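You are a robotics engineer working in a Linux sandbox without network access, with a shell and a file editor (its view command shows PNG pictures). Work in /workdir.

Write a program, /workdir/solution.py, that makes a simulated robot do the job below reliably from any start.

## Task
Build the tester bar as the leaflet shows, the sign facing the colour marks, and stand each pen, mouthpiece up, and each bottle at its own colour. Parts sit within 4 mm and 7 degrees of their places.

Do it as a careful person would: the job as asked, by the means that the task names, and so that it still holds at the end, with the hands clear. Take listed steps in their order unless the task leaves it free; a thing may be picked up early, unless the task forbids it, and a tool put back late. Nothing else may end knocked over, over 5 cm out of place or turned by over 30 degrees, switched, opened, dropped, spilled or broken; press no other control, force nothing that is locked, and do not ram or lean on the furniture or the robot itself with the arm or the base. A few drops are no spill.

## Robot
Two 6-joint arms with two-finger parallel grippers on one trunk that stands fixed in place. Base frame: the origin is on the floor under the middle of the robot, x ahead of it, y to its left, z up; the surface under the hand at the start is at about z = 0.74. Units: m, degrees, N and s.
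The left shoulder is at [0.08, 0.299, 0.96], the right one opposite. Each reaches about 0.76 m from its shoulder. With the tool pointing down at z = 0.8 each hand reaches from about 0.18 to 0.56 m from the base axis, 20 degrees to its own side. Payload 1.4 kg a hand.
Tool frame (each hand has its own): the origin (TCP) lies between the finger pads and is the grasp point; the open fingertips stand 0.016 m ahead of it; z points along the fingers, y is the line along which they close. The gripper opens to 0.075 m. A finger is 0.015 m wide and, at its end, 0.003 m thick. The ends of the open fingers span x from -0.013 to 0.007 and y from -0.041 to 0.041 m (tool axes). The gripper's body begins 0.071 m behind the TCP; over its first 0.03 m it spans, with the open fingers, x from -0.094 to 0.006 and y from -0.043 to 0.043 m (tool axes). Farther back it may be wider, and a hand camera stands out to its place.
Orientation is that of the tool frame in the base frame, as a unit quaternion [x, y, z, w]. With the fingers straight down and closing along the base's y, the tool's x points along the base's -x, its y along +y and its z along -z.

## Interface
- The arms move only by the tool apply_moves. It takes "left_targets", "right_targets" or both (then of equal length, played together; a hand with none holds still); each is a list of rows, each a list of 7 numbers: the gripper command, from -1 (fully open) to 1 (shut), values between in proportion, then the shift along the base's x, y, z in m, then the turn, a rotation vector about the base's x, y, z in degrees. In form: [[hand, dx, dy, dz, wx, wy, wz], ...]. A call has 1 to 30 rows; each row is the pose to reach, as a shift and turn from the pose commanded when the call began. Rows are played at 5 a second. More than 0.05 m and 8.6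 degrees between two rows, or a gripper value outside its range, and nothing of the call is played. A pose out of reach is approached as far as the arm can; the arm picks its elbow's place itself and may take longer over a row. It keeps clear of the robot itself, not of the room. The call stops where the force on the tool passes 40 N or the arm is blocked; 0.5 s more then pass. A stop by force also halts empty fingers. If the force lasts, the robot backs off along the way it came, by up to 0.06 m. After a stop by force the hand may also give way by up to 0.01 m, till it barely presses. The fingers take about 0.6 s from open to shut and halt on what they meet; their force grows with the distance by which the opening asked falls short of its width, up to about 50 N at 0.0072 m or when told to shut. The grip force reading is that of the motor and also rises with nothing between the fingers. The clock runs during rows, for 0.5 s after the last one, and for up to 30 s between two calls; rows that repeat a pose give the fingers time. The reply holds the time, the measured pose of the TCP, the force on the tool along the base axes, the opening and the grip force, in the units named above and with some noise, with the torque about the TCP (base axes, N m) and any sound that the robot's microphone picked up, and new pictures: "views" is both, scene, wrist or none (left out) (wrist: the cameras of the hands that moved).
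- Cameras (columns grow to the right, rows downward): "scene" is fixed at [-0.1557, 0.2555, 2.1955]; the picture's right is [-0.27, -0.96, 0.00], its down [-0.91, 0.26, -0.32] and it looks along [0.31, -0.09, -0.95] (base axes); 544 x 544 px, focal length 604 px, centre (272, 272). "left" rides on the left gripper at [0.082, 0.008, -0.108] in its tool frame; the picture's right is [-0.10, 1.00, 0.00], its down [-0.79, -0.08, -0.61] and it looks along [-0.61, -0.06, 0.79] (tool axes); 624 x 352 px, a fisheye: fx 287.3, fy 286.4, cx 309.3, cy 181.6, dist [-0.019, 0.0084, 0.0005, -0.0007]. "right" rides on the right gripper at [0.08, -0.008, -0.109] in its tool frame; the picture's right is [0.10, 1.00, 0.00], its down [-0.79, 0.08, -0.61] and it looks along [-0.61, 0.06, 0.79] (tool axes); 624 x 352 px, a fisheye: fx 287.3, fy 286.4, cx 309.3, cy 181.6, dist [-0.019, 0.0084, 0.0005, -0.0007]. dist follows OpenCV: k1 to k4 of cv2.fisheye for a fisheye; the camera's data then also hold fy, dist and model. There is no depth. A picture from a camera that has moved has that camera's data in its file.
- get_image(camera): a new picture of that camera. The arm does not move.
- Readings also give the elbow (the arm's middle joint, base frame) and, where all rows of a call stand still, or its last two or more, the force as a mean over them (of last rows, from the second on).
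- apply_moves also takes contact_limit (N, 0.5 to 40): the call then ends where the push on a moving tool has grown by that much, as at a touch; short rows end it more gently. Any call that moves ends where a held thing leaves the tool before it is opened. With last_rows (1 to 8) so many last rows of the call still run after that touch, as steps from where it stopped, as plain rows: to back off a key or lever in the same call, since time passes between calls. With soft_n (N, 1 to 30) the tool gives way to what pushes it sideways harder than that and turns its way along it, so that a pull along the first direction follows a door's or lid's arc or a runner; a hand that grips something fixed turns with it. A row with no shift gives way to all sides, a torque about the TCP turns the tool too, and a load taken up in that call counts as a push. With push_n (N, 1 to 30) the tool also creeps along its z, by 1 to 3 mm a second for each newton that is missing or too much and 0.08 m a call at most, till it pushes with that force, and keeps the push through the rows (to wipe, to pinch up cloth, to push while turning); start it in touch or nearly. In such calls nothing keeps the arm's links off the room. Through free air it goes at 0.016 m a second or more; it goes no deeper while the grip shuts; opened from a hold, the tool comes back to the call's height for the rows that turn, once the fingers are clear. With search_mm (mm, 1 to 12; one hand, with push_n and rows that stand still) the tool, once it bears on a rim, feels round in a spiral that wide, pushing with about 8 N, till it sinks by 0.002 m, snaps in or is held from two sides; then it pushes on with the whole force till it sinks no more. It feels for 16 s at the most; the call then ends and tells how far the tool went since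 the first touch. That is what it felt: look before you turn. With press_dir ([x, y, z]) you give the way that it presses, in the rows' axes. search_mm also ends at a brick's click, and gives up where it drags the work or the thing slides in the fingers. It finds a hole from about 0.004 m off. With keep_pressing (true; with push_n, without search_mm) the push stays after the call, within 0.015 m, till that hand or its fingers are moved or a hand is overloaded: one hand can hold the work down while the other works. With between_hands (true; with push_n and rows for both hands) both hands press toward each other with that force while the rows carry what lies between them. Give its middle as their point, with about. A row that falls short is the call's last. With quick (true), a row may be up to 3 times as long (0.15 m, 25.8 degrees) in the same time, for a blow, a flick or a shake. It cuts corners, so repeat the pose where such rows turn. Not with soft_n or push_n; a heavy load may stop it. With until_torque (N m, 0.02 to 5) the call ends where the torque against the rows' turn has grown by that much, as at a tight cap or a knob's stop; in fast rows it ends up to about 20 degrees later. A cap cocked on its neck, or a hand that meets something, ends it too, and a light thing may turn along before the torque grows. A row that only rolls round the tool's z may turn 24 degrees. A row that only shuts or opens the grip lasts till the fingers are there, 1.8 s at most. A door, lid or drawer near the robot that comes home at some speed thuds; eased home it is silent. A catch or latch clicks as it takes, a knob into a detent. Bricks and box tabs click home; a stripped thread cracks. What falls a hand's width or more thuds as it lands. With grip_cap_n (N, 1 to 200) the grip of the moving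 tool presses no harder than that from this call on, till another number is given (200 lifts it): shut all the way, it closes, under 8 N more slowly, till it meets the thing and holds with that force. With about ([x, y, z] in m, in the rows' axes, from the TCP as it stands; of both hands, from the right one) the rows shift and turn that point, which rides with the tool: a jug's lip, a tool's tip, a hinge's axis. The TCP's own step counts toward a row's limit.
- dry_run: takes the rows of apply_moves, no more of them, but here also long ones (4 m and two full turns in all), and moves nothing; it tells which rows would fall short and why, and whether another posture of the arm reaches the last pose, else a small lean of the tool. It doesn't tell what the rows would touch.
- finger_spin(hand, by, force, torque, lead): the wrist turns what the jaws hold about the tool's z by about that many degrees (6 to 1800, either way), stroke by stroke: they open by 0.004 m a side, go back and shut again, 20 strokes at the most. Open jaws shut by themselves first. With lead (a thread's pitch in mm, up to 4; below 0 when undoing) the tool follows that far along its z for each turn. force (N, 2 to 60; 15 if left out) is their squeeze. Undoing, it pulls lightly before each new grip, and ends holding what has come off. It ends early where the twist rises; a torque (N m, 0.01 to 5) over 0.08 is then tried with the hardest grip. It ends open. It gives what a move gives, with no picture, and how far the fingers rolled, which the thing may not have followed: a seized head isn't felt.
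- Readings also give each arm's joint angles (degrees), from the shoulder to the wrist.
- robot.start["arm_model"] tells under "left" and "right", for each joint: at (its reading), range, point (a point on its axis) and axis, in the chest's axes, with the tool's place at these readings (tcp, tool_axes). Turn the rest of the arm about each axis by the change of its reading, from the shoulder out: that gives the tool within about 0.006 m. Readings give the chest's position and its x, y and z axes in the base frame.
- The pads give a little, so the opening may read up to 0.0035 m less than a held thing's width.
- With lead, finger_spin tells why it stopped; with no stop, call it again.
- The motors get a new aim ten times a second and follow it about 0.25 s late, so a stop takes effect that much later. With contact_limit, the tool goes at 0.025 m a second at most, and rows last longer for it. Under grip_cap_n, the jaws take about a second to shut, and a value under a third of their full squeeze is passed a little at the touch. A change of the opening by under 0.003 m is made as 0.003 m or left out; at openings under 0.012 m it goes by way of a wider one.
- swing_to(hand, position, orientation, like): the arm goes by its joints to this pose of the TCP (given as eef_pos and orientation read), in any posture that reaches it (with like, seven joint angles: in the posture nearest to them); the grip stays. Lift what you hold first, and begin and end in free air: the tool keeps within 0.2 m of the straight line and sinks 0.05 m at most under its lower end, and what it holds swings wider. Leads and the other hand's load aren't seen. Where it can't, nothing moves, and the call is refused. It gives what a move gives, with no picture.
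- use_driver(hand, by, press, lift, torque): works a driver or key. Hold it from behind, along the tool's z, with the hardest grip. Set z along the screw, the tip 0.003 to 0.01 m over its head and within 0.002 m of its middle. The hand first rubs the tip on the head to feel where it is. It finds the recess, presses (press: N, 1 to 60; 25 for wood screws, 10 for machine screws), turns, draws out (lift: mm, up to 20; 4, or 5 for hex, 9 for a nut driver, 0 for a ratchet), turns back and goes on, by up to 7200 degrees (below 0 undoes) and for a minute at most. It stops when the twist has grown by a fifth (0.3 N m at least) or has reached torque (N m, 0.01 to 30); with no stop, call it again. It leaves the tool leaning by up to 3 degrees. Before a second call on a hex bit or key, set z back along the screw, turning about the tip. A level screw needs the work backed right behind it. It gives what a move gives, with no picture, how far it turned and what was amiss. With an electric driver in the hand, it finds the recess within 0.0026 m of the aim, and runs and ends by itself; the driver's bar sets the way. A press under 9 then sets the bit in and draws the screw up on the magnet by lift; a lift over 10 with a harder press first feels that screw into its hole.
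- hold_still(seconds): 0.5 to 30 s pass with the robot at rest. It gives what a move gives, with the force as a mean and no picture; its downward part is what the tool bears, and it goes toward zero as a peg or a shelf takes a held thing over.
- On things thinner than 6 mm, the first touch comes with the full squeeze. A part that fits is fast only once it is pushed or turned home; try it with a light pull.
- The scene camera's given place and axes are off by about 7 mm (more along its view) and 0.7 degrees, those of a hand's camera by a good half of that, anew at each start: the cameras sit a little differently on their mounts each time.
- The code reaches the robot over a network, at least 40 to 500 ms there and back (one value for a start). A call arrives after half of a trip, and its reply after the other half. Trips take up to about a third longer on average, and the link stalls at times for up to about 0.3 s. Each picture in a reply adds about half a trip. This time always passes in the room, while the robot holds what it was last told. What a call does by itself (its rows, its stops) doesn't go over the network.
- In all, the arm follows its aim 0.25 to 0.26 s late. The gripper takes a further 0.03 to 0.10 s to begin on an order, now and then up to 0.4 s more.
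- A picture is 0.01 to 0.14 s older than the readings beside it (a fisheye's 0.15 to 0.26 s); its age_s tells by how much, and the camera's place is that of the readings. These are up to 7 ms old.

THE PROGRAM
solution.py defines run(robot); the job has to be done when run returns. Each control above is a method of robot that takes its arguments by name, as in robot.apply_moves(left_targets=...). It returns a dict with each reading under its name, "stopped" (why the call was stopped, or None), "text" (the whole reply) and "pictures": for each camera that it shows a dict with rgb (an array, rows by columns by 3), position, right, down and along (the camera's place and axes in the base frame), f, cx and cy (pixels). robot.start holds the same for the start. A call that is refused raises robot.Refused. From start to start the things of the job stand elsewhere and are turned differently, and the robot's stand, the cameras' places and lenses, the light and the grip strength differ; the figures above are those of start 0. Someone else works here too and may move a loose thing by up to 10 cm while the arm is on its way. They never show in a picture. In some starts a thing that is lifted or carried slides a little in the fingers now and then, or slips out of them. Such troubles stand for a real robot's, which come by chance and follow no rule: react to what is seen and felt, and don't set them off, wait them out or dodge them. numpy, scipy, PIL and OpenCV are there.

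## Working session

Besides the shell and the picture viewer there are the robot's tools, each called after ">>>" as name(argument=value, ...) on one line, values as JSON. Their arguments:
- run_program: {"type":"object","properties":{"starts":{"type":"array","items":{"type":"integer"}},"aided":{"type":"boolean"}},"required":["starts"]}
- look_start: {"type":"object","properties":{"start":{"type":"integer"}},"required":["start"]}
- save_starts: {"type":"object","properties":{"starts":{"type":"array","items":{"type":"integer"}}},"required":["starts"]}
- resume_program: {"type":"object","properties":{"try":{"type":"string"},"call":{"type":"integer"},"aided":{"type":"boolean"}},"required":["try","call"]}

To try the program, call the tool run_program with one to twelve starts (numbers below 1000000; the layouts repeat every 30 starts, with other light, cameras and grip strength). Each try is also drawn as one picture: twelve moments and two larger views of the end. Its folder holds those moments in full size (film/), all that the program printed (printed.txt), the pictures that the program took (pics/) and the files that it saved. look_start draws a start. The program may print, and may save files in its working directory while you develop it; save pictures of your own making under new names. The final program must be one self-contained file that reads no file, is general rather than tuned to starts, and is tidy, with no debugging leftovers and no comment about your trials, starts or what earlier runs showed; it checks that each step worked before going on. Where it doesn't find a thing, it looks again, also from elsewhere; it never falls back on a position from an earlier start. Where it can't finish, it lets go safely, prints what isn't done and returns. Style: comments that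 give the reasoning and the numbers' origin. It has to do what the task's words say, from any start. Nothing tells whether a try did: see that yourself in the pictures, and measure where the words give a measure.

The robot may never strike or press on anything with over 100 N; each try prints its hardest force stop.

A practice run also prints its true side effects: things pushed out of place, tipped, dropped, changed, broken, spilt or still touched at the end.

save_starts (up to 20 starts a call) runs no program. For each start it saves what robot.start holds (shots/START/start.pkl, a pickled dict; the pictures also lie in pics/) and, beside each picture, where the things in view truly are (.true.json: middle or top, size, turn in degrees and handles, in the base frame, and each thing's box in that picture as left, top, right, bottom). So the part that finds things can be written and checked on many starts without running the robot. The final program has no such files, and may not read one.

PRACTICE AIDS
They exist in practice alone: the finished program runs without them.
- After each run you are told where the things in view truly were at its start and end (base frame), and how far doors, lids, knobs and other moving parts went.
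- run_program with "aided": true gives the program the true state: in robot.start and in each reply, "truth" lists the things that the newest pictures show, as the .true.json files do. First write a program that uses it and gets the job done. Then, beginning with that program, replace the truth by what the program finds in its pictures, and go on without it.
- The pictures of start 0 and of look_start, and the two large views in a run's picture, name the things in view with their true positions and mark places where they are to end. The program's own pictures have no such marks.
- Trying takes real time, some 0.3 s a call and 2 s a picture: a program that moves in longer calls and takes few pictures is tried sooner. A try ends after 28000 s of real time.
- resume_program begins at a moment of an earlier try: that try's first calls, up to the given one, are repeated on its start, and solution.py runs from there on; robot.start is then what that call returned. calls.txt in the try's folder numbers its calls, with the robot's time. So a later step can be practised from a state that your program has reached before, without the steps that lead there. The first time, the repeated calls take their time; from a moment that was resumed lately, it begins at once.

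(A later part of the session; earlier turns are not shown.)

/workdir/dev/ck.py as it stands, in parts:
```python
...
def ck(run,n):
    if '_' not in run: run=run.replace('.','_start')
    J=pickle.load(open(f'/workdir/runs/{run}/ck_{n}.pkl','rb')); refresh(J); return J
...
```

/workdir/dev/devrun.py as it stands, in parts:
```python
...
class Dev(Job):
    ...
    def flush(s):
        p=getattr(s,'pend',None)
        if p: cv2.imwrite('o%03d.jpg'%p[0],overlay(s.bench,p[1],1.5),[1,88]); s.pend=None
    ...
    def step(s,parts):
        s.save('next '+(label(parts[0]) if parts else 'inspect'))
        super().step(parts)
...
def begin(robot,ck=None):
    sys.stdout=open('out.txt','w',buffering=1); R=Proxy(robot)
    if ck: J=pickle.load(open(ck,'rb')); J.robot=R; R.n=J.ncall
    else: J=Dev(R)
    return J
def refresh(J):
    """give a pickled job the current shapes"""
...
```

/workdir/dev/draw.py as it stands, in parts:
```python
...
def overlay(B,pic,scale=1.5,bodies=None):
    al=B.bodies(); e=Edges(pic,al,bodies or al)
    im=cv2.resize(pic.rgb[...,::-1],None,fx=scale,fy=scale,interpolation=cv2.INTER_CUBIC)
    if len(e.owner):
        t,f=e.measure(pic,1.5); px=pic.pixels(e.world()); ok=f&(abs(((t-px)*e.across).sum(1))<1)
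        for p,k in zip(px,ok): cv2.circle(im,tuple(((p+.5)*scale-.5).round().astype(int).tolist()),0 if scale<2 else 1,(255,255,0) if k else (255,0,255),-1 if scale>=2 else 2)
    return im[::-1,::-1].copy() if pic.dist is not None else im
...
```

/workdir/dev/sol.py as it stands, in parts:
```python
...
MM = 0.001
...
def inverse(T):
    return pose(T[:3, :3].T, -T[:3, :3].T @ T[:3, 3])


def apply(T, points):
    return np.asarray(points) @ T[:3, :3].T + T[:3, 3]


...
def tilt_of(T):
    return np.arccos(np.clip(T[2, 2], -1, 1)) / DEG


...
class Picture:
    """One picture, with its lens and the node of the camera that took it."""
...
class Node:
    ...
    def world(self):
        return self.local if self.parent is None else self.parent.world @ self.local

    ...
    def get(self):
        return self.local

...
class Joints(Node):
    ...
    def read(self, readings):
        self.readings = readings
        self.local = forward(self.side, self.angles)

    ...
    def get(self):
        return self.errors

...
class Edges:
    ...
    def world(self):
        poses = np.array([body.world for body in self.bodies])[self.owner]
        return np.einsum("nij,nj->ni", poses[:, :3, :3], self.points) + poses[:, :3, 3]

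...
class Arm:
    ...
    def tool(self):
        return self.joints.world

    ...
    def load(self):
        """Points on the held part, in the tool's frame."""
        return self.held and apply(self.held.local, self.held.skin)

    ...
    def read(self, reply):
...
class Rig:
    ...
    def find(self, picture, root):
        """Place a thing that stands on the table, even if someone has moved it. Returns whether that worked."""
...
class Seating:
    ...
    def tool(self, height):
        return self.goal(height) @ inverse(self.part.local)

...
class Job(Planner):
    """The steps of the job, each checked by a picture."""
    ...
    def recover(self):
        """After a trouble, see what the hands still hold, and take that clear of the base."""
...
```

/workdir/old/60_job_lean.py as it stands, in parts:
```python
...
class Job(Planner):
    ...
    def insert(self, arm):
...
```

```bash
cd /workdir && cut -c1-260 runs/026_start51/out.txt
```

```text
Plan(cost=4.868078399382705, arm=<sol.Arm object at 0x7f76a7bbcad0>, grasp=1, pick=5, put=0)
   W 155 apply [0.6179, 0.5276, 0.9163] 0.026 [-16.9, 55.4, 0.0, 44.9, 56.3, 95.4, -115.4] [('sign', [0.64, 0.539, 0.79], 2, -94.0), ('sign block', [0.641, 0.538, 0.749], 0, -94.0)]
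   way 10 miss 6   W 156 get_i None None None [('sign', [0.64, 0.539, 0.79], 2, -94.0), ('sign block', [0.641, 0.538, 0.749], 0, -94.0)]
 [pic 156 left t=414]
approach True 0.78 (0.006403106615302244, 0.9108596939562652)
   W 157 apply [0.636, 0.5388, 0.8691] 0.026 [-17.4, 64.1, 0.0, 39.2, 53.1, 95.6, -114.8] [('sign', [0.64, 0.539, 0.79], 2, -94.0), ('sign block', [0.641, 0.538, 0.749], 0, -94.0)]
   W 158 apply [0.6301, 0.5375, 0.854] 0.026 [-17.4, 64.6, 0.0, 40.9, 52.8, 95.6, -114.8] [('sign', [0.64, 0.539, 0.79], 2, -94.0), ('sign block', [0.641, 0.538, 0.749], 0, -94.0)]
   W 159 apply [0.6356, 0.5395, 0.8712] 0.026 [-17.5, 64.0, 0.0, 38.8, 53.6, 95.5, -114.9] [('sign', [0.64, 0.539, 0.79], 2, -94.0), ('sign block', [0.641, 0.538, 0.749], 0, -94.0)]
   W 160 apply [0.6317, 0.5385, 0.8631] 0.026 [-17.5, 64.5, 0.0, 39.1, 54.1, 95.5, -114.9] [('sign', [0.64, 0.539, 0.79], 2, -94.0), ('sign block', [0.641, 0.538, 0.749], 0, -94.0)]
   W 161 get_i None None None [('sign', [0.64, 0.539, 0.79], 2, -94.0), ('sign block', [0.641, 0.538, 0.749], 0, -94.0)]
 [pic 161 left t=424]
approach True 0.74 (0.008191013778788411, 0.9963106386525841)
   W 162 apply [0.6475, 0.5463, 0.8446] 0.026 [-17.8, 69.4, 0.0, 34.6, 51.4, 95.2, -115.4] [('sign', [0.64, 0.539, 0.79], 2, -94.0), ('sign block', [0.641, 0.538, 0.749], 0, -94.0)]
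   W 163 apply [0.6406, 0.5466, 0.8323] 0.026 [-18.0, 70.3, 0.0, 34.8, 52.4, 95.4, -115.3] [('sign', [0.64, 0.539, 0.79], 2, -94.0), ('sign block', [0.641, 0.538, 0.749], 0, -94.0)]
   W 164 apply [0.6459, 0.5475, 0.8446] 0.026 [-17.9, 70.0, 0.0, 33.3, 52.6, 95.6, -115.2] [('sign', [0.64, 0.539, 0.79], 2, -94.0), ('sign block', [0.641, 0.538, 0.749], 0, -94.0)]
   W 165 apply [0.64, 0.5453, 0.8314] 0.026 [-17.8, 70.3, 0.0, 35.1, 52.4, 95.6, -115.2] [('sign', [0.64, 0.539, 0.79], 2, -94.0), ('sign block', [0.641, 0.538, 0.749], 0, -94.0)]
   W 166 apply [0.6441, 0.5482, 0.839] 0.026 [-18.1, 70.4, 0.0, 33.4, 52.7, 95.1, -115.5] [('sign', [0.64, 0.539, 0.79], 2, -94.0), ('sign block', [0.641, 0.538, 0.749], 0, -94.0)]
   W 167 apply [0.6459, 0.5471, 0.8389] 0.026 [-18.0, 70.5, 0.0, 33.3, 52.5, 95.1, -115.7] [('sign', [0.64, 0.539, 0.79], 2, -94.0), ('sign block', [0.641, 0.538, 0.749], 0, -94.0)]
   W 168 apply [0.6426, 0.546, 0.8328] 0.026 [-18.0, 70.3, 0.0, 34.8, 52.0, 95.1, -115.6] [('sign', [0.64, 0.539, 0.79], 2, -94.0), ('sign block', [0.641, 0.538, 0.749], 0, -94.0)]
   W 169 apply [0.6203, 0.5475, 0.8348] 0.0162 [-18.8, 61.4, 0.0, 51.8, 44.0, 95.0, -116.2] [('sign', [0.63, 0.539, 0.793], 13, -94.0), ('sign block', [0.639, 0.539, 0.753], 8, -94.0)]
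   W 170 apply [0.6204, 0.5475, 0.8348] 0.0034 [-18.8, 61.4, 0.0, 51.9, 43.8, 94.9, -116.3] [('sign', [0.626, 0.54, 0.793], 16, -95.0), ('sign block', [0.637, 0.539, 0.754], 12, -95.0)]
width 0.0034
   W 171 apply [0.6067, 0.5465, 0.8511] 0.0034 [-19.2, 58.0, 0.0, 53.7, 47.2, 94.7, -116.6] [('sign', [0.61, 0.538, 0.809], 14, -95.0), ('sign block', [0.622, 0.537, 0.76], 11, -93.0)]
tool [0.5713 0.578  0.8397] part [0.5788 0.5791 0.8107]
   W 172 get_i None None None [('sign', [0.61, 0.538, 0.809], 14, -95.0), ('sign block', [0.622, 0.537, 0.76], 11, -93.0)]
 [pic 172 left t=446]
   W 173 get_i None None None [('sign', [0.61, 0.538, 0.809], 14, -95.0), ('sign block', [0.622, 0.537, 0.76], 11, -93.0)]
 [pic 173 scene t=446]
```

```bash
cd /workdir && cat >> dev/devrun.py <<'E'
def watch_steps(robot,ck,side,name,n=1):
    J=begin(robot,ck); refresh(J); J.robot.watch=(side,name)
    try:
        for _ in range(n):
            try: Job.step(J,[p for p in J.parts if p not in J.done])
            except Trouble as t:
                print(t); J.recover()
    except BaseException: traceback.print_exc(file=sys.stdout)
    J.flush()
E
cat > solution.py <<'E'
import cv2, numpy as np
def run(robot):
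    print([t for t in robot.start.get('truth') or [] if 'menthol' in t['name']])
    print({k:v for k,v in robot.start.items() if k.startswith('right')})
    r=robot.get_image(camera='right')
    cv2.imwrite('x.png', r['pictures']['right']['rgb'][...,::-1])
E
```

```text
(no output)
```

>>> resume_program(try="024_start51", call=10, aided=true)

```text
start 51: the program ran to its end; ended at 93 s after 1 calls; force stops 0; side effects: none; picture: runs/027_start51/film.png
truly, at the start (base frame, m): tester bar base middle [0.499, 0.22, 0.751], turned -135.0 degrees; side panel middle [0.514, 0.471, 0.79], turned -94.0 degrees; side panel middle [0.51, 0.411, 0.79], turned -94.0 degrees; pen shelf middle [0.374, 0.536, 0.757], turned -78.0 degrees; sign middle [0.64, 0.539, 0.79], turned -94.0 degrees; brown tester pen middle [0.639, -0.124, 0.81], turned 78.0 degrees; tobacco tester bottle middle [0.519, -0.118, 0.771], turned -64.0 degrees; green tester pen middle [0.668, 0.008, 0.81], turned 78.0 degrees; menthol tester bottle middle [0.404, 0.037, 0.771], turned 56.0 degrees; yellow tester pen middle [0.63, -0.168, 0.81], turned 78.0 degrees; vanilla tester bottle middle [0.485, 0.047, 0.771], turned 16.0 degrees; red tester pen middle [0.658, -0.036, 0.81], turned 78.0 degrees; cherry tester bottle middle [0.407, -0.144, 0.771], turned -145.0 degrees; blue tester pen middle [0.649, -0.08, 0.81], turned 78.0 degrees; blueberry tester bottle middle [0.445, -0.03, 0.771], turned -3.0 degrees; panel block middle [0.512, 0.441, 0.749], turned -94.0 degrees
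truly, at the end (base frame, m): tester bar base middle [0.499, 0.22, 0.751], turned -135.0 degrees; side panel middle [0.514, 0.471, 0.79], turned -94.0 degrees; side panel middle [0.51, 0.411, 0.79], turned -94.0 degrees; pen shelf middle [0.374, 0.536, 0.757], turned -78.0 degrees; sign middle [0.64, 0.539, 0.79], turned -94.0 degrees; brown tester pen middle [0.639, -0.124, 0.81], turned 78.0 degrees; tobacco tester bottle middle [0.519, -0.118, 0.771], turned -64.0 degrees; green tester pen middle [0.668, 0.008, 0.81], turned 78.0 degrees; menthol tester bottle middle [0.404, 0.037, 0.771], turned 56.0 degrees; yellow tester pen middle [0.63, -0.168, 0.81], turned 78.0 degrees; vanilla tester bottle middle [0.485, 0.047, 0.771], turned 16.0 degrees; red tester pen middle [0.658, -0.036, 0.81], turned 78.0 degrees; cherry tester bottle middle [0.407, -0.144, 0.771], turned -145.0 degrees; blue tester pen middle [0.649, -0.08, 0.81], turned 78.0 degrees; blueberry tester bottle middle [0.445, -0.03, 0.771], turned -3.0 degrees; pen block middle [0.649, -0.08, 0.754], turned -102.0 degrees
[{'name': 'menthol tester bottle', 'centre': [0.404, 0.037, 0.771], 'size': [0.022, 0.022, 0.062], 'yaw': 56.0, 'tilt': 0, 'foot_top_z': [0.74, 0.802]}]
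{'right_eef_pos': [0.4076, 0.0294, 0.7895], 'right_orientation': [-0.38, 0.894, 0.106, 0.211], 'right_wrist_force': [-4.2, -4.3, 1.1], 'right_wrist_torque': [-0.04, 0.05, 0.01], 'right_grip_width': 0.03, 'right_gripper_force': 0.1, 'right_joint angles': [42.6, 41.6, 0.0, 94.4, 16.9, 86.8, -2.7], 'right_elbow': [0.204, -0.1679, 1.1581], "right joints allow a turn about the tool's z of": [120.0, -120.0]}
```

View /workdir/runs/027_start51/x.png

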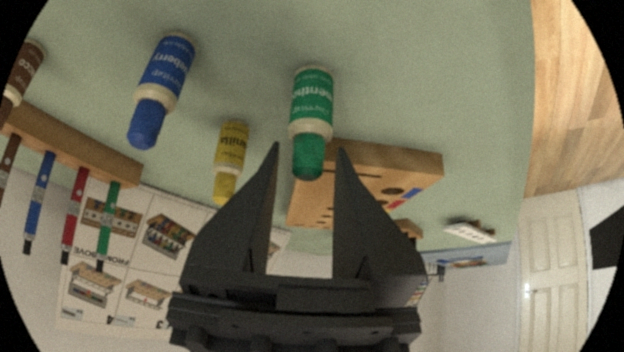

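>>> resume_program(try="024_start51", call=11, aided=true)

```text
start 51: the program ran to its end; ended at 95 s after 1 calls; force stops 0; side effects: none; picture: runs/028_start51/film.png
truly, at the start (base frame, m): tester bar base middle [0.499, 0.22, 0.751], turned -135.0 degrees; side panel middle [0.514, 0.471, 0.79], turned -94.0 degrees; side panel middle [0.51, 0.411, 0.79], turned -94.0 degrees; pen shelf middle [0.374, 0.536, 0.757], turned -78.0 degrees; sign middle [0.64, 0.539, 0.79], turned -94.0 degrees; brown tester pen middle [0.639, -0.124, 0.81], turned 78.0 degrees; tobacco tester bottle middle [0.519, -0.118, 0.771], turned -64.0 degrees; green tester pen middle [0.668, 0.008, 0.81], turned 78.0 degrees; menthol tester bottle middle [0.404, 0.037, 0.771], turned 56.0 degrees; yellow tester pen middle [0.63, -0.168, 0.81], turned 78.0 degrees; vanilla tester bottle middle [0.485, 0.047, 0.771], turned 16.0 degrees; red tester pen middle [0.658, -0.036, 0.81], turned 78.0 degrees; cherry tester bottle middle [0.407, -0.144, 0.771], turned -145.0 degrees; blue tester pen middle [0.649, -0.08, 0.81], turned 78.0 degrees; blueberry tester bottle middle [0.445, -0.03, 0.771], turned -3.0 degrees; panel block middle [0.512, 0.441, 0.749], turned -94.0 degrees
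truly, at the end (base frame, m): tester bar base middle [0.499, 0.22, 0.751], turned -135.0 degrees; side panel middle [0.514, 0.471, 0.79], turned -94.0 degrees; side panel middle [0.51, 0.411, 0.79], turned -94.0 degrees; pen shelf middle [0.374, 0.536, 0.757], turned -78.0 degrees; sign middle [0.64, 0.539, 0.79], turned -94.0 degrees; brown tester pen middle [0.639, -0.124, 0.81], turned 78.0 degrees; tobacco tester bottle middle [0.519, -0.118, 0.771], turned -64.0 degrees; green tester pen middle [0.668, 0.008, 0.81], turned 78.0 degrees; menthol tester bottle middle [0.404, 0.037, 0.771], turned 56.0 degrees; yellow tester pen middle [0.63, -0.168, 0.81], turned 78.0 degrees; vanilla tester bottle middle [0.485, 0.047, 0.771], turned 16.0 degrees; red tester pen middle [0.658, -0.036, 0.81], turned 78.0 degrees; cherry tester bottle middle [0.407, -0.144, 0.771], turned -145.0 degrees; blue tester pen middle [0.649, -0.08, 0.81], turned 78.0 degrees; blueberry tester bottle middle [0.445, -0.03, 0.771], turned -3.0 degrees; pen block middle [0.649, -0.08, 0.754], turned -102.0 degrees
[{'name': 'menthol tester bottle', 'centre': [0.404, 0.037, 0.771], 'size': [0.022, 0.022, 0.062], 'yaw': 56.0, 'tilt': 0, 'foot_top_z': [0.74, 0.802]}]
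{'right_eef_pos': [0.407, 0.0289, 0.7884], 'right_orientation': [-0.379, 0.894, 0.107, 0.212], 'right_wrist_force': [2.2, 1.6, -1.2], 'right_wrist_torque': [-0.04, 0.01, 0.0], 'right_grip_width': 0.03, 'right_gripper_force': 0.1, 'right_joint angles': [42.5, 41.5, 0.0, 94.9, 16.4, 86.6, -2.7], 'right_elbow': [0.204, -0.1679, 1.1581], "right joints allow a turn about the tool's z of": [120.0, -120.0]}
```

View /workdir/runs/028_start51/x.png

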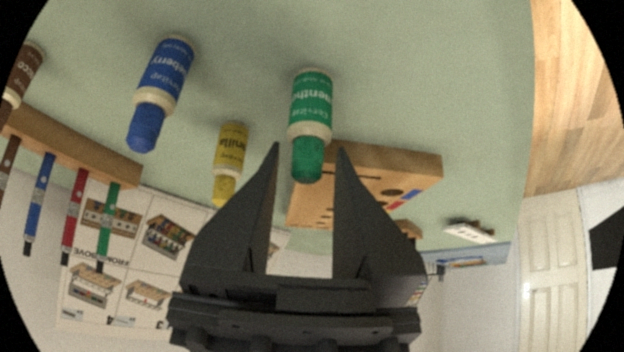

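```bash
cd /workdir && cat dev/ck.py | head -30; ls runs/028_start51 runs/028_start51/pics; cat src/30_vision.py | sed -n 1,260p
```

```text
import sys,glob,re; sys.path.insert(0,'/workdir/dev')
from devrun import *
from draw import *
import sol
def ck(run,n):
    if '_' not in run: run=run.replace('.','_start')
    J=pickle.load(open(f'/workdir/runs/{run}/ck_{n}.pkl','rb')); refresh(J); return J
def todo(J): return [p for p in J.parts if p not in J.done]
def parts_of_clearance(J,arm,q,opening,obstacles,load=None):
    points,radii=arm.spheres(q,opening,load)
    d=dict(floor=(points[:,2]-radii).min()-TABLE_Z+.01,self=(cdist(points[:ELBOW],points[WRIST:])-radii[:ELBOW,None]-radii[WRIST:]).min()+15*MM,
      plate=(BODY[0].distance(points[2:])-radii[2:]).min()-8*MM,mast=(BODY[1].distance(points[2:])-radii[2:]).min()-8*MM)
    for c,r,v,h in obstacles:
        b=[b for b in J.bench.bodies() if b.hull is h][0]; d[label(b)]=(h.distance(apply(v,points))-radii).min()
    return ' '.join(f'{k} {v/MM:.0f}' for k,v in sorted(d.items(),key=lambda kv:kv[1])[:3])
runs/028_start51:
calls.txt
film
film.png
pics
printed.txt
solution.py
x.png

runs/028_start51/pics:
018_right.json
018_right.png

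# ---------------------------------------------------------------- pictures

def sample(image, pixels):
    """Bilinear look-up of any number of pixel positions."""
    points = pixels.reshape(-1, 2).astype(np.float32)
    grid = np.vstack([points, np.zeros((1024 - len(points) % 1024, 2), np.float32)]).reshape(-1, 1024, 2)
    values = cv2.remap(image, grid, None, cv2.INTER_LINEAR).reshape(-1, *image.shape[2:])
    return values[:len(points)].reshape(*pixels.shape[:-1], *image.shape[2:])


def tones(rgb):
    """Log brightness and two log colour ratios: gain and cast only add a constant to each.

    Shade changes brightness far more than hue, so the ratios count for more."""
    mix = np.array([[0.3, 0.3, 0.3], [1.4, -1.4, 0.0], [0.5, 0.5, -1.0]], np.float32)
    return np.log(np.asarray(rgb, np.float32) + 15) @ mix.T


class Picture:
    """One picture, with its lens and the node of the camera that took it."""

    def __init__(self, data, camera):
        self.camera, self.rgb = camera, np.asarray(data["rgb"])
        self.focal = np.array([data["f"], data.get("fy", data["f"])])
        self.middle, self.dist = np.array([data["cx"], data["cy"]]), data.get("dist")
        self.smooth = cv2.GaussianBlur(self.rgb.astype(np.float32), (0, 0), 0.7)  # takes the grain off
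        self.usable = np.zeros(self.rgb.shape[:2], np.float32)
        self.usable[3:-3, 3:-3] = 1
        if self.dist is not None:  # the fisheye's image circle ends some 305 px from its middle
            rows, columns = np.indices(self.usable.shape)
            self.usable[np.hypot(columns - self.middle[0], rows - self.middle[1]) > 1.03 * self.focal[0]] = 0

    def stretch(self, angle):
        return 1 + angle ** 2 * np.polyval(self.dist[::-1], angle ** 2)

    def project(self, points):
        """Pixels of points that are given in the camera's frame."""
        if self.dist is None:
            return points[..., :2] / np.maximum(points[..., 2:], MM) * self.focal + self.middle
        across = np.hypot(points[..., 0], points[..., 1]) + 1e-12
        angle = np.arctan2(across, points[..., 2])
        return points[..., :2] * (angle * self.stretch(angle) / across)[..., None] * self.focal + self.middle

    def pixels(self, points):
        return self.project(apply(inverse(self.camera.world), points))

    def rays(self, pixels):
        """Directions of the pixels' rays in the base frame."""
        xy = (pixels - self.middle) / self.focal
        rays = unit(np.c_[xy, np.ones(len(xy))])
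        if self.dist is not None:
            angle = radius = np.linalg.norm(xy, axis=1)
            for _ in range(4):
                angle = radius / self.stretch(angle)
            rays = np.c_[unit(xy) * np.sin(angle)[:, None], np.cos(angle)]
        return rays @ self.camera.world[:3, :3].T


def camera_pose(data):
    u, _, v = np.linalg.svd(np.array([data["right"], data["down"], data["along"]]).T)
    return pose(u @ v, data["position"])


# ---------------------------------------------------------------- what the program believes

def frame_twists(T):
    """Shifts along and turns about a frame's axes, as columns of velocity at the origin and spin."""
    x, y, z = T[:3, 3]
    twists = np.zeros((6, 6))
    twists[:3, :3] = twists[3:, 3:] = T[:3, :3]
    twists[:3, 3:] = np.array([[0, -z, y], [z, 0, -x], [-y, x, 0]]) @ T[:3, :3]
    return twists


class Node:
    """A frame that hangs on a parent frame, with or without a shape."""

    def __init__(self, name, parent=None, local=np.eye(4), solids=()):
        self.name, self.parent, self.local, self.solids = name, parent, local, list(solids)
        self.slots = None  # where its six unknowns sit in the filter, if it has any
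        self.colour, self.lost, self.fallen = None, False, False
        if solids:
            self.corners = np.vstack([s.corners for s in solids])
            self.centre = (self.corners.min(0) + self.corners.max(0)) / 2
            self.radius = np.linalg.norm(self.corners - self.centre, axis=1).max()
            self.samples = np.vstack([s.samples for s in solids])
            self.hull = Solid(self.corners / MM, None, edges=False)

    @property
    def world(self):
        return self.local if self.parent is None else self.parent.world @ self.local

    @property
    def middle(self):
        return apply(self.world, self.centre)

    def skin(self):
        return skin([self.hull], 9)

    def lineage(self):
        return [self] + (self.parent.lineage() if self.parent else [])

    def twists(self):
        """How each unknown moves the frame."""
        return frame_twists(self.world)

    def get(self):
        return self.local

    def put(self, saved, step):
        self.local = saved if step is None else saved @ nudge(step)

    def paint(self, name, role=0):
        self.colour = name
        for solid in self.solids:
            if solid.role == role:
                solid.colour = COLOURS[name]


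class Joints(Node):
    """The tool's frame: the joints' readings plus an unknown lasting offset and an unknown play."""

    def __init__(self, side):
        self.side, self.readings, self.errors = side, np.zeros(6), np.zeros(12)
        super().__init__(side + " tool")

    @property
    def offsets(self):
        return (self.errors[:6] + self.errors[6:]) / DEG

    @property
    def angles(self):
        return self.readings + self.offsets

    def read(self, readings):
        self.readings = readings
        self.local = forward(self.side, self.angles)

    def twists(self):
        return np.tile(joint_twists(self.side, self.angles), 2)

    def get(self):
        return self.errors

    def put(self, saved, step):
        self.errors = saved if step is None else saved + step
        self.read(self.readings)


def spread(mm, degrees):
    return np.r_[np.broadcast_to(mm, 3) * MM, np.broadcast_to(degrees, 3) * DEG]


def cast(bodies, origin, rays):
    """For each ray the distance, the body's index (or -1) and the shaded colour of its first hit."""
    depth, owner = np.full(len(rays), np.inf), np.full(len(rays), -1)
    colour = np.tile(np.array(TABLE, float), (len(rays), 1))

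    def through(directions, centre, radius):
        return directions @ centre >= np.sqrt(max(centre @ centre - radius ** 2, 0)) - 1e9 * (centre @ centre < radius ** 2)

    for index, body in enumerate(bodies):
        T = body.world
        near = np.flatnonzero(through(rays, apply(T, body.centre) - origin, body.radius))
        start, directions = apply(inverse(T), origin), rays[near] @ T[:3, :3]
        for solid in body.solids if len(near) else ():
            inside = through(directions, solid.centre - start, solid.radius)
            slope = directions[inside] @ solid.normals.T + 1e-12
            crossing = (solid.offsets - solid.normals @ start) / slope
            entries = np.where(slope < 0, crossing, -np.inf)
            entry, which = entries.max(1), near[inside]
            hit = (entry > 0) & (entry < np.where(slope > 0, crossing, np.inf).min(1)) & (entry < depth[which])
            upward = solid.normals[entries[hit].argmax(1)] @ T[2, :3]
            depth[which[hit]], owner[which[hit]] = entry[hit], index
            colour[which[hit]] = np.outer(0.8 + 0.2 * upward, solid.colour)  # the light comes from above
            if solid.glossy:  # Schlick's rule for the share that a smooth face mirrors
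                mirrored = (1 + slope[hit, entries[hit].argmax(1), None]) ** 5
                colour[which[hit]] += mirrored * (TABLE - colour[which[hit]])
    return depth, owner, colour


class Edges:
    """The points of the bodies' edges that a picture should show, and the contrast to expect there."""

    def __init__(self, picture, bodies, wanted):
        eye, parts = picture.camera.world[:3, 3], []
        for index, body in enumerate(bodies):
            if body not in wanted or not len(body.samples):
                continue
            T = body.world
            point, step, one, other = body.samples.transpose(1, 0, 2)
            toward = unit(apply(inverse(T), eye) - point)
            facing = np.sort([np.sum(one * toward, 1), np.sum(other * toward, 1)], 0)
            # Outlines and sharp creases count, but not the far edge of a face so aslant that it mirrors the room.
            keep = np.where(np.sum(one * other, 1) < 0.5, facing[1] > 0.2, (facing[0] <= 0) & (facing[1] > 0))
            pixel = picture.pixels(apply(T, point))
            along = picture.pixels(apply(T, point + step)) - pixel
            # Thin them out evenly to one in 4 px, as nearer ones would tell the same.
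            keep &= np.arange(len(point)) * 0.618034 % 1 < np.linalg.norm(along, axis=1) / 4
            keep &= sample(picture.usable, pixel) > 0.99
            parts.append(np.c_[np.full(keep.sum(), index), point[keep], apply(T, point[keep]), pixel[keep], unit(along[keep])])
        data = np.vstack([np.zeros((0, 11))] + parts)
        pixel, along = data[:, 7:9], data[:, 9:11]
        across = along[:, ::-1] * [-1, 1]
        # Rays on the edge and to both sides of it tell whether it is hidden and what borders it.
        rays = picture.rays(np.vstack([pixel + k * across for k in (0, -1.3, 1.3, -4, 4)]))
        depth, owner, colour = (a.reshape(5, len(data), *a.shape[1:]) for a in cast(bodies, eye, rays))
        distance = np.linalg.norm(data[:, 4:7] - eye, axis=1)
        contrast = colour[2] - colour[1]
        keep = (depth[0] > distance - 0.7 * MM) & (np.linalg.norm(contrast, axis=1) > 22)
        keep &= ~((owner[1:] != data[:, 0]) & (depth[1:] < distance - 12 * MM)).any(0)  # too near a nearer outline
        self.bodies, self.owner, self.points = bodies, data[keep, 0].astype(int), data[keep, 1:4]
        self.along, self.across, self.contrast = along[keep], across[keep], unit(contrast[keep])
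        self.worth = np.minimum(np.linalg.norm(contrast[keep], axis=1) / 80, 1) ** 2  # faint edges often drown in shade

    def world(self):
        poses = np.array([body.world for body in self.bodies])[self.owner]
        return np.einsum("nij,nj->ni", poses[:, :3, :3], self.points) + poses[:, :3, 3]

    def measure(self, picture, reach):
        """Where the picture shows each point's edge, up to reach px across it, and whether it does."""
        pixel = picture.pixels(self.world())
        steps = np.arange(-reach - 1, reach + 1.01, 0.5)
        line = pixel[:, None] + steps[:, None] * self.across[:, None]
        profile = sum(sample(picture.smooth, line + k * self.along[:, None]) for k in (-1, 0, 1)) / 3
        slope = profile[:, 2:] - profile[:, :-2]
        strength = np.linalg.norm(slope, axis=2)
        fitting = np.einsum("nsc,nc->ns", slope, self.contrast) > 0.1 * strength
        # Grain makes slopes of up to about 3 levels a pixel; beyond 20, more is no surer.
        middle = strength[:, 1:-1]
        peaks = (middle >= strength[:, 2:]) & (middle > strength[:, :-2]) & (middle > 3.5) & fitting[:, 1:-1]
        merit = peaks * np.minimum(middle, 20) * np.exp(-(steps[2:-2] / reach) ** 2)
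        best, rows = merit.argmax(1), np.arange(len(pixel))
        before, at, after = (strength[rows, best + k] for k in range(3))
        offset = steps[best + 2] + 0.25 * (before - after) / np.minimum(before - 2 * at + after, -1e-6)
        return pixel + offset[:, None] * self.across, merit.max(1) > 0


class Template:
    """How some bodies and a rim round them should look in a picture: points with their tones."""

    def __init__(self, picture, family, others=(), rays=350):
        eye = picture.camera.world[:3, 3]
        corners = np.vstack([apply(body.world, body.corners) for body in family])
        pixels = picture.pixels(corners)
        low, high = np.clip([pixels.min(0), pixels.max(0)], -60, np.add(picture.usable.shape[::-1], 60))
        area = min(ConvexHull(pixels, qhull_options="QJ").volume, np.prod(high - low))
        self.step = step = max(0.8, np.sqrt(area / rays))
        grid = np.stack(np.meshgrid(*[np.arange(a - 4 * step, b + 4 * step, step) for a, b in zip(low, high)]), -1)
        directions = picture.rays(grid.reshape(-1, 2))
        depth, owner, colour = cast([*family, *others], eye, directions)
        own = (owner >= 0) & (owner < len(family))
        keep = cv2.dilate(own.reshape(grid.shape[:2]).astype(np.uint8), np.ones((7, 7))).ravel() > 0
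        depth = np.where(own, depth, np.median(depth[own]) if own.any() else 1)
        self.picture, self.points = picture, (eye + directions * depth[:, None])[keep]
        self.tones = cv2.GaussianBlur(tones(colour).reshape(*grid.shape[:2], 3), (0, 0), 0.6).reshape(-1, 3)[keep]

    def scores(self, image, usable, shifts, spins=None):
```

```bash
cd /workdir && sed -n 260,523p src/30_vision.py; cat src/35_bench.py
```

```text
    def scores(self, image, usable, shifts, spins=None):
        """For each small move of the bodies, the share of their contrast that the picture bears out."""
        if not len(self.points):
            return np.zeros(len(shifts))
        view = inverse(self.picture.camera.world)
        points = apply(view, self.points).astype(np.float32)
        if spins is not None:
            middle = points.mean(0)
            turns = Rotation.from_rotvec(spins @ view[:3, :3].T).as_matrix().astype(np.float32)
            points = (points - middle) @ turns.transpose(0, 2, 1) + middle
        where = self.picture.project(points + (shifts @ view[:3, :3].T).astype(np.float32)[:, None])
        seen, weight = sample(image, where), sample(usable, where)
        total = weight.sum(1) + 1e-6
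        weighted = seen * weight[..., None]
        seen_mean, own_mean = weighted.sum(1) / total[:, None], weight @ self.tones / total[:, None]
        both = weighted.reshape(len(seen), -1) @ self.tones.ravel() / total - np.sum(seen_mean * own_mean, 1)
        seen_power = np.einsum("mnc,mnc->m", weighted, seen) / total - np.sum(seen_mean ** 2, 1)
        own_power = weight @ np.sum(self.tones ** 2, 1) / total - np.sum(own_mean ** 2, 1)
        in_view = np.minimum(1, weight.mean(1) / 0.5)  # half of the thing is enough to know it by
        return 2 * both / (seen_power + own_power + 1e-3) * in_view


def uncovered(picture, bodies):
    """Mask of the usable pixels that none of these bodies covers."""
    height, width = picture.usable.shape
    pixels = np.stack(np.meshgrid(np.arange(1.5, width, 4), np.arange(1.5, height, 4)), -1)
    _, owner, _ = cast(bodies, picture.camera.world[:3, 3], picture.rays(pixels.reshape(-1, 2)))
    free = (owner < 0).astype(np.float32).reshape(pixels.shape[:2])
    return picture.usable * cv2.resize(free, (width, height), interpolation=cv2.INTER_NEAREST)


def tint(picture, bodies, body, role):
    """How many pixels show a body's coloured patches, and their median tones."""
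    patches = [solid for solid in body.solids if solid.role == role]
    corners = picture.pixels(apply(body.world, np.vstack([solid.corners for solid in patches])))
    pixels = np.stack(np.meshgrid(*np.linspace(corners.min(0), corners.max(0), 24).T), -1).reshape(-1, 2)
    colour = patches[0].colour
    for solid in patches:
        solid.colour = (0, 0, 0)  # black marks the patch's pixels in the rendering
    shown = ~cast(bodies, picture.camera.world[:3, 3], picture.rays(pixels))[2].any(1)
    for solid in patches:
        solid.colour = colour
    shown &= sample(picture.usable, pixels) > 0.99
    area = shown.mean() * np.ptp(corners, axis=0).prod()
    return area, np.median(tones(sample(picture.smooth, pixels[shown])), 0) if shown.any() else None


def name_colours(tints):
    """The colours' names for five tints; as each occurs once, their common cast can be taken off."""
    known = tones(list(COLOURS.values()))
    cost = np.linalg.norm((tints - np.mean(tints, 0))[:, None] - (known - known.mean(0)), axis=2)
    return [list(COLOURS)[k] for k in linear_sum_assignment(cost ** 2)[1]]


SHOWN = 0.55  # a thing in its place shows 0.7 or more of its edges; by chance some 0.3 are met


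class Belief:
    """All frames with one joint covariance: an iterated Kalman filter fed by edges in pictures.

    The same picture thus places the things and calibrates the arm and the camera's mount."""

    def __init__(self):
        self.nodes, self.covariance = [], np.zeros((0, 0))
        self.random = np.random.default_rng(0)

    def add(self, node, sigma=None):
        self.nodes.append(node)
        if sigma is not None:
            node.slots = len(self.covariance) + np.arange(len(sigma))
            self.covariance = np.pad(self.covariance, (0, len(sigma)))
            self.forget(node.slots, sigma)
        return node

    def forget(self, slots, sigma):
        self.covariance[slots, :] = self.covariance[:, slots] = 0
        self.covariance[slots, slots] = np.square(sigma)

    def loosen(self, node, sigma, frame=None):
        """Allow for an unseen move of a node, along its own axes or those of another frame."""
        moves = np.linalg.solve(node.twists(), frame_twists(node.world if frame is None else frame)) * sigma
        self.covariance[np.ix_(node.slots, node.slots)] += moves @ moves.T

    def hang(self, node, parent, world, sigma):
        """Put a node at a new place, on a new parent."""
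        node.parent, node.local = parent, inverse(parent.world) @ world
        self.forget(node.slots, sigma)

    def fade(self, slots, keep, sigma):
        """Let some unknowns become independent of their past, in part."""
        self.covariance[slots, :] *= keep[:, None]
        self.covariance[:, slots] *= keep
        self.covariance[slots, slots] += (1 - keep ** 2) * sigma ** 2

    def twists(self, node, other):
        """How the unknowns move one node as seen from another."""
        H = np.zeros((6, len(self.covariance)))
        for sign, frames in ((1, node.lineage()), (-1, other.lineage())):
            for frame in frames:
                if frame.slots is not None:
                    H[:, frame.slots] += sign * frame.twists()
        return H

    def bodies(self):
        """The things whose places are known, and the hands."""
        return [node for node in self.nodes if node.solids and not any(n.lost for n in node.lineage())]

    def family(self, root):
        """A thing and all that hangs on it."""
        return [root] + [node for node in self.nodes if node.solids and root in node.lineage()[1:] and not node.lost]

    def save(self):
        return {node: node.get() for node in self.nodes if node.slots is not None}

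    def restore(self, saved, step=None):
        for node, value in saved.items():
            node.put(value, None if step is None else step[node.slots])

    def snapshot(self):
        return self.save(), self.covariance.copy()

    def recall(self, snapshot):
        self.restore(snapshot[0])
        self.covariance = snapshot[1].copy()

    def jacobian(self, picture, edges):
        """The edge points' pixels, and how the unknowns move them across their edges."""
        points = edges.world()
        pixel = picture.pixels(points)
        gradient = np.stack([np.sum((picture.pixels(points + 1e-5 * e) - pixel) * edges.across, 1) / 1e-5
                             for e in np.eye(3)], 1)
        wrench = np.c_[gradient, np.cross(points, gradient)]
        J = np.zeros((len(points), len(self.covariance)))
        for index in np.unique(edges.owner):
            own = edges.owner == index
            J[own] = wrench[own] @ self.twists(edges.bodies[index], picture.camera)
        return pixel, J

    def fit(self, picture, wanted, step=None):
        """Try fitting bodies to a picture's edges, beginning with a step of the unknowns.

        Returns the share of edges that the picture shows (of each body, and of all under None),
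        and the step and covariance that accept would take."""
        bodies, saved = self.bodies(), self.save()
        step, covariance = np.zeros(len(self.covariance)) if step is None else step, self.covariance
        self.restore(saved, step)
        shares, sums = dict.fromkeys([None, *wanted], 0.0), {}
        for reaches in ((5, 3), (2,), (1.5,)):
            edges = Edges(picture, bodies, wanted)
            if len(edges.owner) < 12:
                break
            for reach in reaches:
                targets, found = edges.measure(picture, reach)
                for _ in range(2):
                    # Neighbouring points share their errors, so each counts as if it were 1 px unsure,
                    # and misses of more than a third of the reach count for little.
                    pixel, J = self.jacobian(picture, edges)
                    miss = np.sum((targets - pixel) * edges.across, 1)
                    weight = found * edges.worth / (1 + (3 * miss / reach) ** 2)
                    information = J.T @ (J * weight[:, None])
                    covariance = np.linalg.solve(np.eye(len(step)) + self.covariance @ information, self.covariance)
                    step = covariance @ (J.T @ (weight * (miss + J @ step)))
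                    self.restore(saved, step)
            close = found & (np.abs(np.sum((targets - picture.pixels(edges.world())) * edges.across, 1)) < 1)
            for body in wanted:
                own = edges.owner == bodies.index(body)
                sums[body] = close[own] @ edges.worth[own], edges.worth[own].sum()
                shares[body] = np.divide(*sums[body]) if own.sum() >= 12 else np.nan
            shares[None] = np.divide(*np.sum(list(sums.values()), 0))
            wanted = [body for body in wanted if shares[body] >= SHOWN - 0.15]  # misfits are not to pull any more
            if not wanted:
                break
        self.restore(saved)
        return shares, step, (covariance + covariance.T) / 2

    def accept(self, step, covariance):
        self.restore(self.save(), step)
        self.covariance = covariance

    def align(self, picture, root, hands):
        """The step of the unknowns, within their uncertainty, that best lines a thing up with a picture.

        Edges are only found within 5 px; this cross-entropy search over tones closes larger gaps."""
        family = self.family(root)
        others = [body for body in self.bodies() if body not in family + hands]
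        template = Template(picture, family, others, 600)
        if not len(template.points):
            return None
        usable = uncovered(picture, [body for body in hands if body not in family])
        middle = template.points.mean(0)
        H = frame_twists(shift(*-middle)) @ self.twists(root, picture.camera)
        variance, axes = np.linalg.eigh(H @ self.covariance @ H.T)
        sigma = np.sqrt(np.maximum(variance, 1e-12))
        mean, scatter, image = np.zeros(6), 2 * np.eye(6), tones(picture.smooth)
        per_metre = picture.focal[0] / np.linalg.norm(middle - picture.camera.world[:3, 3])
        for count in (800, 300, 200, 200, 150, 150, 150):
            draws = self.random.multivariate_normal(mean, scatter, count)
            moves = (draws * sigma) @ axes.T
            blur = np.clip(0.2 * per_metre * moves[:, :3].std(0).max(), 0.5 * template.step, 2 * template.step)
            scores = template.scores(cv2.GaussianBlur(image, (0, 0), blur), usable, moves[:, :3], moves[:, 3:])
            best = draws[np.argsort(0.002 * np.sum(draws ** 2, 1) - scores)[:20]]
            mean, scatter = best[:10].mean(0), 0.9 * np.cov(best.T) + 0.15 * scatter
        return self.covariance @ H.T @ axes @ (mean / sigma)

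    def vote(self, picture, root, move, hands):
        """How clearly (-1 to 1) a picture speaks for a thing's being moved, by the pixels that the move would change."""
        kept, family, bodies = root.local, self.family(root), self.bodies()
        corners = np.vstack([apply(body.world, body.corners) for body in family])
        pixels = picture.pixels(np.vstack([corners, apply(root.world @ move @ inverse(root.world), corners)]))
        bounds = np.clip([pixels.min(0), pixels.max(0)], 0, picture.usable.shape[::-1])
        pixels = np.stack(np.meshgrid(*np.linspace(*bounds, 60).T), -1).reshape(-1, 2)
        usable, own, expected = sample(picture.usable, pixels) > 0.99, True, []
        for root.local in (kept @ move, kept):
            _, owner, colour = cast(bodies, picture.camera.world[:3, 3], picture.rays(pixels))
            usable &= ~np.isin(owner, [bodies.index(body) for body in hands])
            own &= np.isin(owner, [bodies.index(body) for body in family])
            expected.append(tones(colour))
        telling = np.linalg.norm(expected[0] - expected[1], axis=1) > 0.25  # more than shade does
        misses = tones(sample(picture.smooth, pixels)) - np.array(expected)
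        if not (usable & own & ~telling).any():
            return 0.0
        misses -= np.median(misses[0, usable & own & ~telling], 0)  # the camera's gain and cast
        moved, unmoved = np.linalg.norm(misses[:, usable & telling], axis=2)
        return np.sign(unmoved - moved).sum() / (len(moved) + 40)  # a few pixels make no clear vote

    def search(self, picture, root, middle, reach, yaws, count=1):
        """The places within reach of middle where the picture looks most like a thing on the table, turned by one of yaws.

        Returns (score, pose) pairs, best first."""
        kept, family = root.local, self.family(root)
        start = shift(*-root.middle[:2]) @ root.world
        size = np.ptp(np.vstack([apply(inverse(root.world) @ body.world, body.corners) for body in family]), axis=0)
        distance = np.linalg.norm(np.r_[middle, TABLE_Z] - picture.camera.world[:3, 3])
        pixel = distance / picture.focal[0]
        grid = np.clip(np.sort(size)[1] / 7, 1.3 * pixel, 12 * MM)
        rays = 330 if root.name == "leaflet" else 120  # its print has the more detail
        others = [body for body in self.bodies() if body not in family]
        usable = uncovered(picture, others)
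        # A template holds as long as the line of sight changes by no more than some 7 degrees.
        counts = np.ceil(np.array(reach) / (0.12 * distance)).astype(int)
        half = reach / counts
        tiles = itertools.product(*[m + h * np.arange(1 - n, n, 2) for m, h, n in zip(middle, half, counts)])

        def scan(image, centre, yaw, half, grid, rays):
            world = flat(*centre, yaw) @ start
            root.local = inverse(root.parent.world) @ world
            moves = np.array([(x, y, 0) for x in np.arange(-half[0], half[0] + grid / 2, grid)
                              for y in np.arange(-half[1], half[1] + grid / 2, grid)])
            scores = Template(picture, family, rays=rays).scores(image, usable, moves)
            feet = np.r_[centre, TABLE_Z + 6 * MM] + moves
            for body in others:  # two things cannot stand on one spot
                if body.parent is root.parent:
                    scores[body.hull.distance(apply(inverse(body.world), feet)) < 6 * MM] = 0
            return scores.max(), shift(*moves[scores.argmax()]) @ world, yaw

        fine = tones(picture.smooth)
        coarse = cv2.GaussianBlur(fine, (0, 0), 0.4 * grid / pixel)
        found = [scan(coarse, np.array(tile), yaw, half, grid, rays) for tile in tiles for yaw in yaws]
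        turns = np.linspace(-0.5, 0.5, 5) * (yaws[1] - yaws[0]) if len(yaws) > 1 else [0]
        results = [max((scan(fine, apply(world, root.centre)[:2], yaw + k, (grid, grid), grid / 4, 3.3 * rays) for k in turns),
                       key=first)[:2]
                   for _, world, yaw in sorted(found, key=lambda result: -result[0])[:count + 4]]
        root.local = kept
        return sorted(results, key=lambda result: -result[0])[:count]


# ---------------------------------------------------------------- the things on the table

MATCH = 0.45  # a thing's template scores 0.55 or more on the thing, and below 0.4 on the rest of the room
PITCHES = {"base": PITCH, "shelf rest": PITCH, "pen block": 45}  # of the things that repeat themselves along their length
# How parts can stand or lie on the table. A flat sign is too wide for the fingers, so it is not sought.
RESTS = {"bottle": [np.eye(4), shift(z=BOTTLE_RADIUS * MM) @ turn("x", -90)], "pen": [shift(z=PEN_RADIUS * MM) @ turn("x", -90)],
         "shelf": [np.eye(4)], "side panel": [shift(z=3 * MM) @ turn("y", angle) for angle in (-90, 90)], "sign": []}


def is_fallen(thing, world):
    """Whether a thing in that pose on the table is a part that has fallen; only bottles belong there, upright."""
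    return thing.name in RESTS and (thing.name != "bottle" or tilt_of(world) > 45)


def on_table(root, mm, degrees):
    """Uncertainty of a thing on the table, and the frame in which it holds. A fallen part may lean on something."""
    if root.fallen:
        return spread(mm, degrees), shift(*root.middle)
    return spread((mm, mm, 0.1), (0.03, 0.03, 0 if root.name == "bottle" else degrees)), root.world


def label(part):
    return f"{part.colour} {part.name}" if part.colour else part.name


class Bench(Belief):
    """The job's things. Those that stand on the table are roots; the parts hang on their stands."""

    def __init__(self):
        super().__init__()
        # The scene camera's error (7 mm, and 0.7 degrees over 1.4 m) shifts all that it sees alike.
        # So the camera and the things hang on one frame, and a closer look at one corrects them all.
        self.table = self.add(Node("table", None, shift(0.4, 0.1, TABLE_Z)), spread((20, 20, 0.5), (0, 0, 1)))
        self.roots = []
        self.leaflet = self.root("leaflet", leaflet_shape())
        self.base = self.root("base", base_shape())
        # The stands' holes are 12 mm deep or more and leave the parts a play of some 2 degrees.
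        stand = self.root("panel block", block_shape(120, 76, 18))
        self.panels = [self.part("side panel", stand, (x, 0, 6), panel_shape(), spread((0.5, 0.5, 0.1), (0.2, 1.2, 0.3)))
                       for x in (-30, 30)]
        stand = self.root("shelf rest", rest_shape())
        self.shelf = self.part("shelf", stand, (0, 0, 14), shelf_shape(), spread((1.5, 1.5, 0.1), (0.03, 0.03, 1)))
        stand = self.root("sign block", block_shape(120, 50, 18))
        self.sign = self.part("sign", stand, (0, 0, 6), sign_shape(), spread((1, 0.5, 0.1), (2, 0.1, 0.3)))
        stand = self.root("pen block", block_shape(220, 48, 27))
        self.pens = [self.part("pen", stand, (45 * k, 0, 6), pen_shape(), spread((0.5, 0.5, 0.1), (1, 1, 0)))
                     for k in range(-2, 3)]
        self.bottles = [self.root("bottle", bottle_shape(colour)) for colour in COLOURS.values()]
        for bottle, name in zip(self.bottles, COLOURS):
            bottle.colour = name

    def root(self, name, solids):
        node = self.add(Node(name, self.table, solids=solids), np.zeros(6))
        height, most = {"base": (BASE_HEIGHT * MM, 180), "bottle": (0, 0)}.get(name, (0, 48))
        node.rests = [(flat(0, 0, -90, height), most)]  # facing the robot, or turned by up to so many degrees
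        node.lost = True
        self.roots.append(node)
        return node

    def part(self, name, stand, place, solids, sigma):
        return self.add(Node(name, stand, shift(*np.array(place) * MM), solids), sigma)

    def lose(self, thing):
        """Note that a thing is not where it was thought to be. If it is a part, it may have fallen."""
        if thing.name in RESTS:
            thing.rests = [(rest, 180 * is_fallen(thing, rest)) for rest in RESTS[thing.name]]
        if thing not in self.roots:
            self.roots.append(thing)
        thing.parent, thing.lost = self.table, True

    def stand(self, root, world, mm, degrees):
        root.fallen = is_fallen(root, world)
        self.hang(root, self.table, world, np.zeros(6))
        self.loosen(root, *on_table(root, mm, degrees))
        root.lost = False

    def standing(self):
        return [root for root in self.roots if root.parent is self.table and not root.lost]

    def sweep(self, picture, middle, reach):
        """Search a picture for the lost things. Returns those that it places."""
        def best_place(root):
            found, beyond = [(0, None)], (0.12 * (root is self.leaflet), 0)  # it stands behind the things to be reached
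            for root.local, most in root.rests:
                found += self.search(picture, root, np.add(middle, beyond), reach, np.arange(-most, most + 1, 12))
            return max(found, key=first)

        def place(root):
            score, world = best_place(root)
            DEBUG(root.colour or root.name, round(float(score), 2), end='; ')
            if score > (0 if root is self.leaflet else MATCH):  # that only counts as an obstacle, so its best match will do
                self.stand(root, world, 5, 2.5)

        # Large things go first, as they hide false matches. One bottle may pass for another, so the surest come next
        # and the brown one last: its dull pattern suits them all.
        lost = [root for root in self.roots if root.lost]
        for root in lost:
            if root not in self.bottles:
                place(root)
        for bottle in sorted((root for root in lost if root in self.bottles),
                             key=lambda root: 1 if root.colour == "brown" else -best_place(root)[0]):
            place(bottle)
        return [root for root in lost if not root.lost and root is not self.leaflet]

    def measure_table(self, picture):
        """Take the table's extent as the hull of the things on it and of the even colour round them."""
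        feet = np.vstack([apply(root.world, root.corners) for root in self.standing()])
        grid = np.stack(np.meshgrid(np.arange(0.1, 0.62, 0.01), np.arange(-0.6, 0.8, 0.01), [TABLE_Z]), -1)[:, :, 0]
        self.edges = ConvexHull(feet[:, :2]).equations
        among, seen = self.over_table(grid[..., :2]) > 0, tones(sample(picture.smooth, picture.pixels(grid)))
        alike = (np.abs(seen - np.median(seen[among], 0)) < (0.4, 0.07, 0.07)).all(-1)
        _, patches = cv2.connectedComponents(cv2.morphologyEx(alike.astype(np.uint8), cv2.MORPH_OPEN, np.ones((3, 3))))
        top = np.isin(patches, patches[among]) & (patches > 0)
        self.edges = ConvexHull(np.vstack([feet, grid[top]])[:, :2]).equations

    def over_table(self, points):
        """How far points lie inside the table's edge."""
        return -(points @ self.edges[:, :2].T + self.edges[:, 2]).max(-1)
```

```bash
cd /workdir && cat > /tmp/a.py <<'E'
import sys; sys.path.insert(0,'/workdir/dev')
from ck import *
J=ck('024.51',15); B=J.bench; arm=J.arms[1]
b=[b for b in B.bottles if b.colour=='green'][0]
print('belief',b.world[:3,3],tilt_of(b.world),'table',B.table.world[:3,3],'offsets',arm.joints.offsets, 'cam',arm.camera.local[:3,3])
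arm.read({'right_eef_pos': [0.407, 0.0289, 0.7884],'right_grip_width': 0.03,'right_joint angles': [42.5, 41.5, 0.0, 94.9, 16.4, 86.6, -2.7]})
d=json.load(open('/workdir/runs/028_start51/pics/018_right.json')); print(d)
d['rgb']=cv2.imread('/workdir/runs/028_start51/x.png')[...,::-1].copy()
p=Picture(d,arm.camera)
print('tcp in bottle',apply(inverse(b.world),arm.tool[:3,3])/MM,'cap in tool',apply(inverse(arm.tool),apply(b.world,(0,0,.0605)))/MM, tilt_of(arm.tool))
im=overlay(B,p,4); cv2.imwrite('/workdir/v/a.png',im[100:1100,850:1650])
print(J.find(p,b),J.shares[None]); print('cap in tool',apply(inverse(arm.tool),apply(b.world,(0,0,.0605)))/MM)
E
OMP_NUM_THREADS=1 python3 /tmp/a.py
```

```text
belief [0.4238 0.038  0.74  ] 0.01554002377824727 table [0.391  0.0798 0.74  ] offsets [-0.2865 -0.4685 -0.4631 -3.8521  0.1555 -2.3065] cam [ 0.0807 -0.0066 -0.1109]
{'position': [0.33, -0.0668, 0.849], 'right': [-0.7814, 0.6238, -0.0152], 'down': [0.2511, 0.3366, 0.9075], 'along': [0.5713, 0.7053, -0.4198], 'f': 287.3, 'cx': 309.3, 'cy': 181.6, 'fy': 286.4, 'dist': [-0.019, 0.0084, 0.0005, -0.0007], 'model': 'fisheye', 'age_s': 0.224}
tcp in bottle [-0.9938  1.2482 59.96  ] cap in tool [ 1.045   0.2635 -1.2945] 147.82598982442693
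True 0.9666006555896521
cap in tool [ 0.02   -0.3638 -3.27  ]
```

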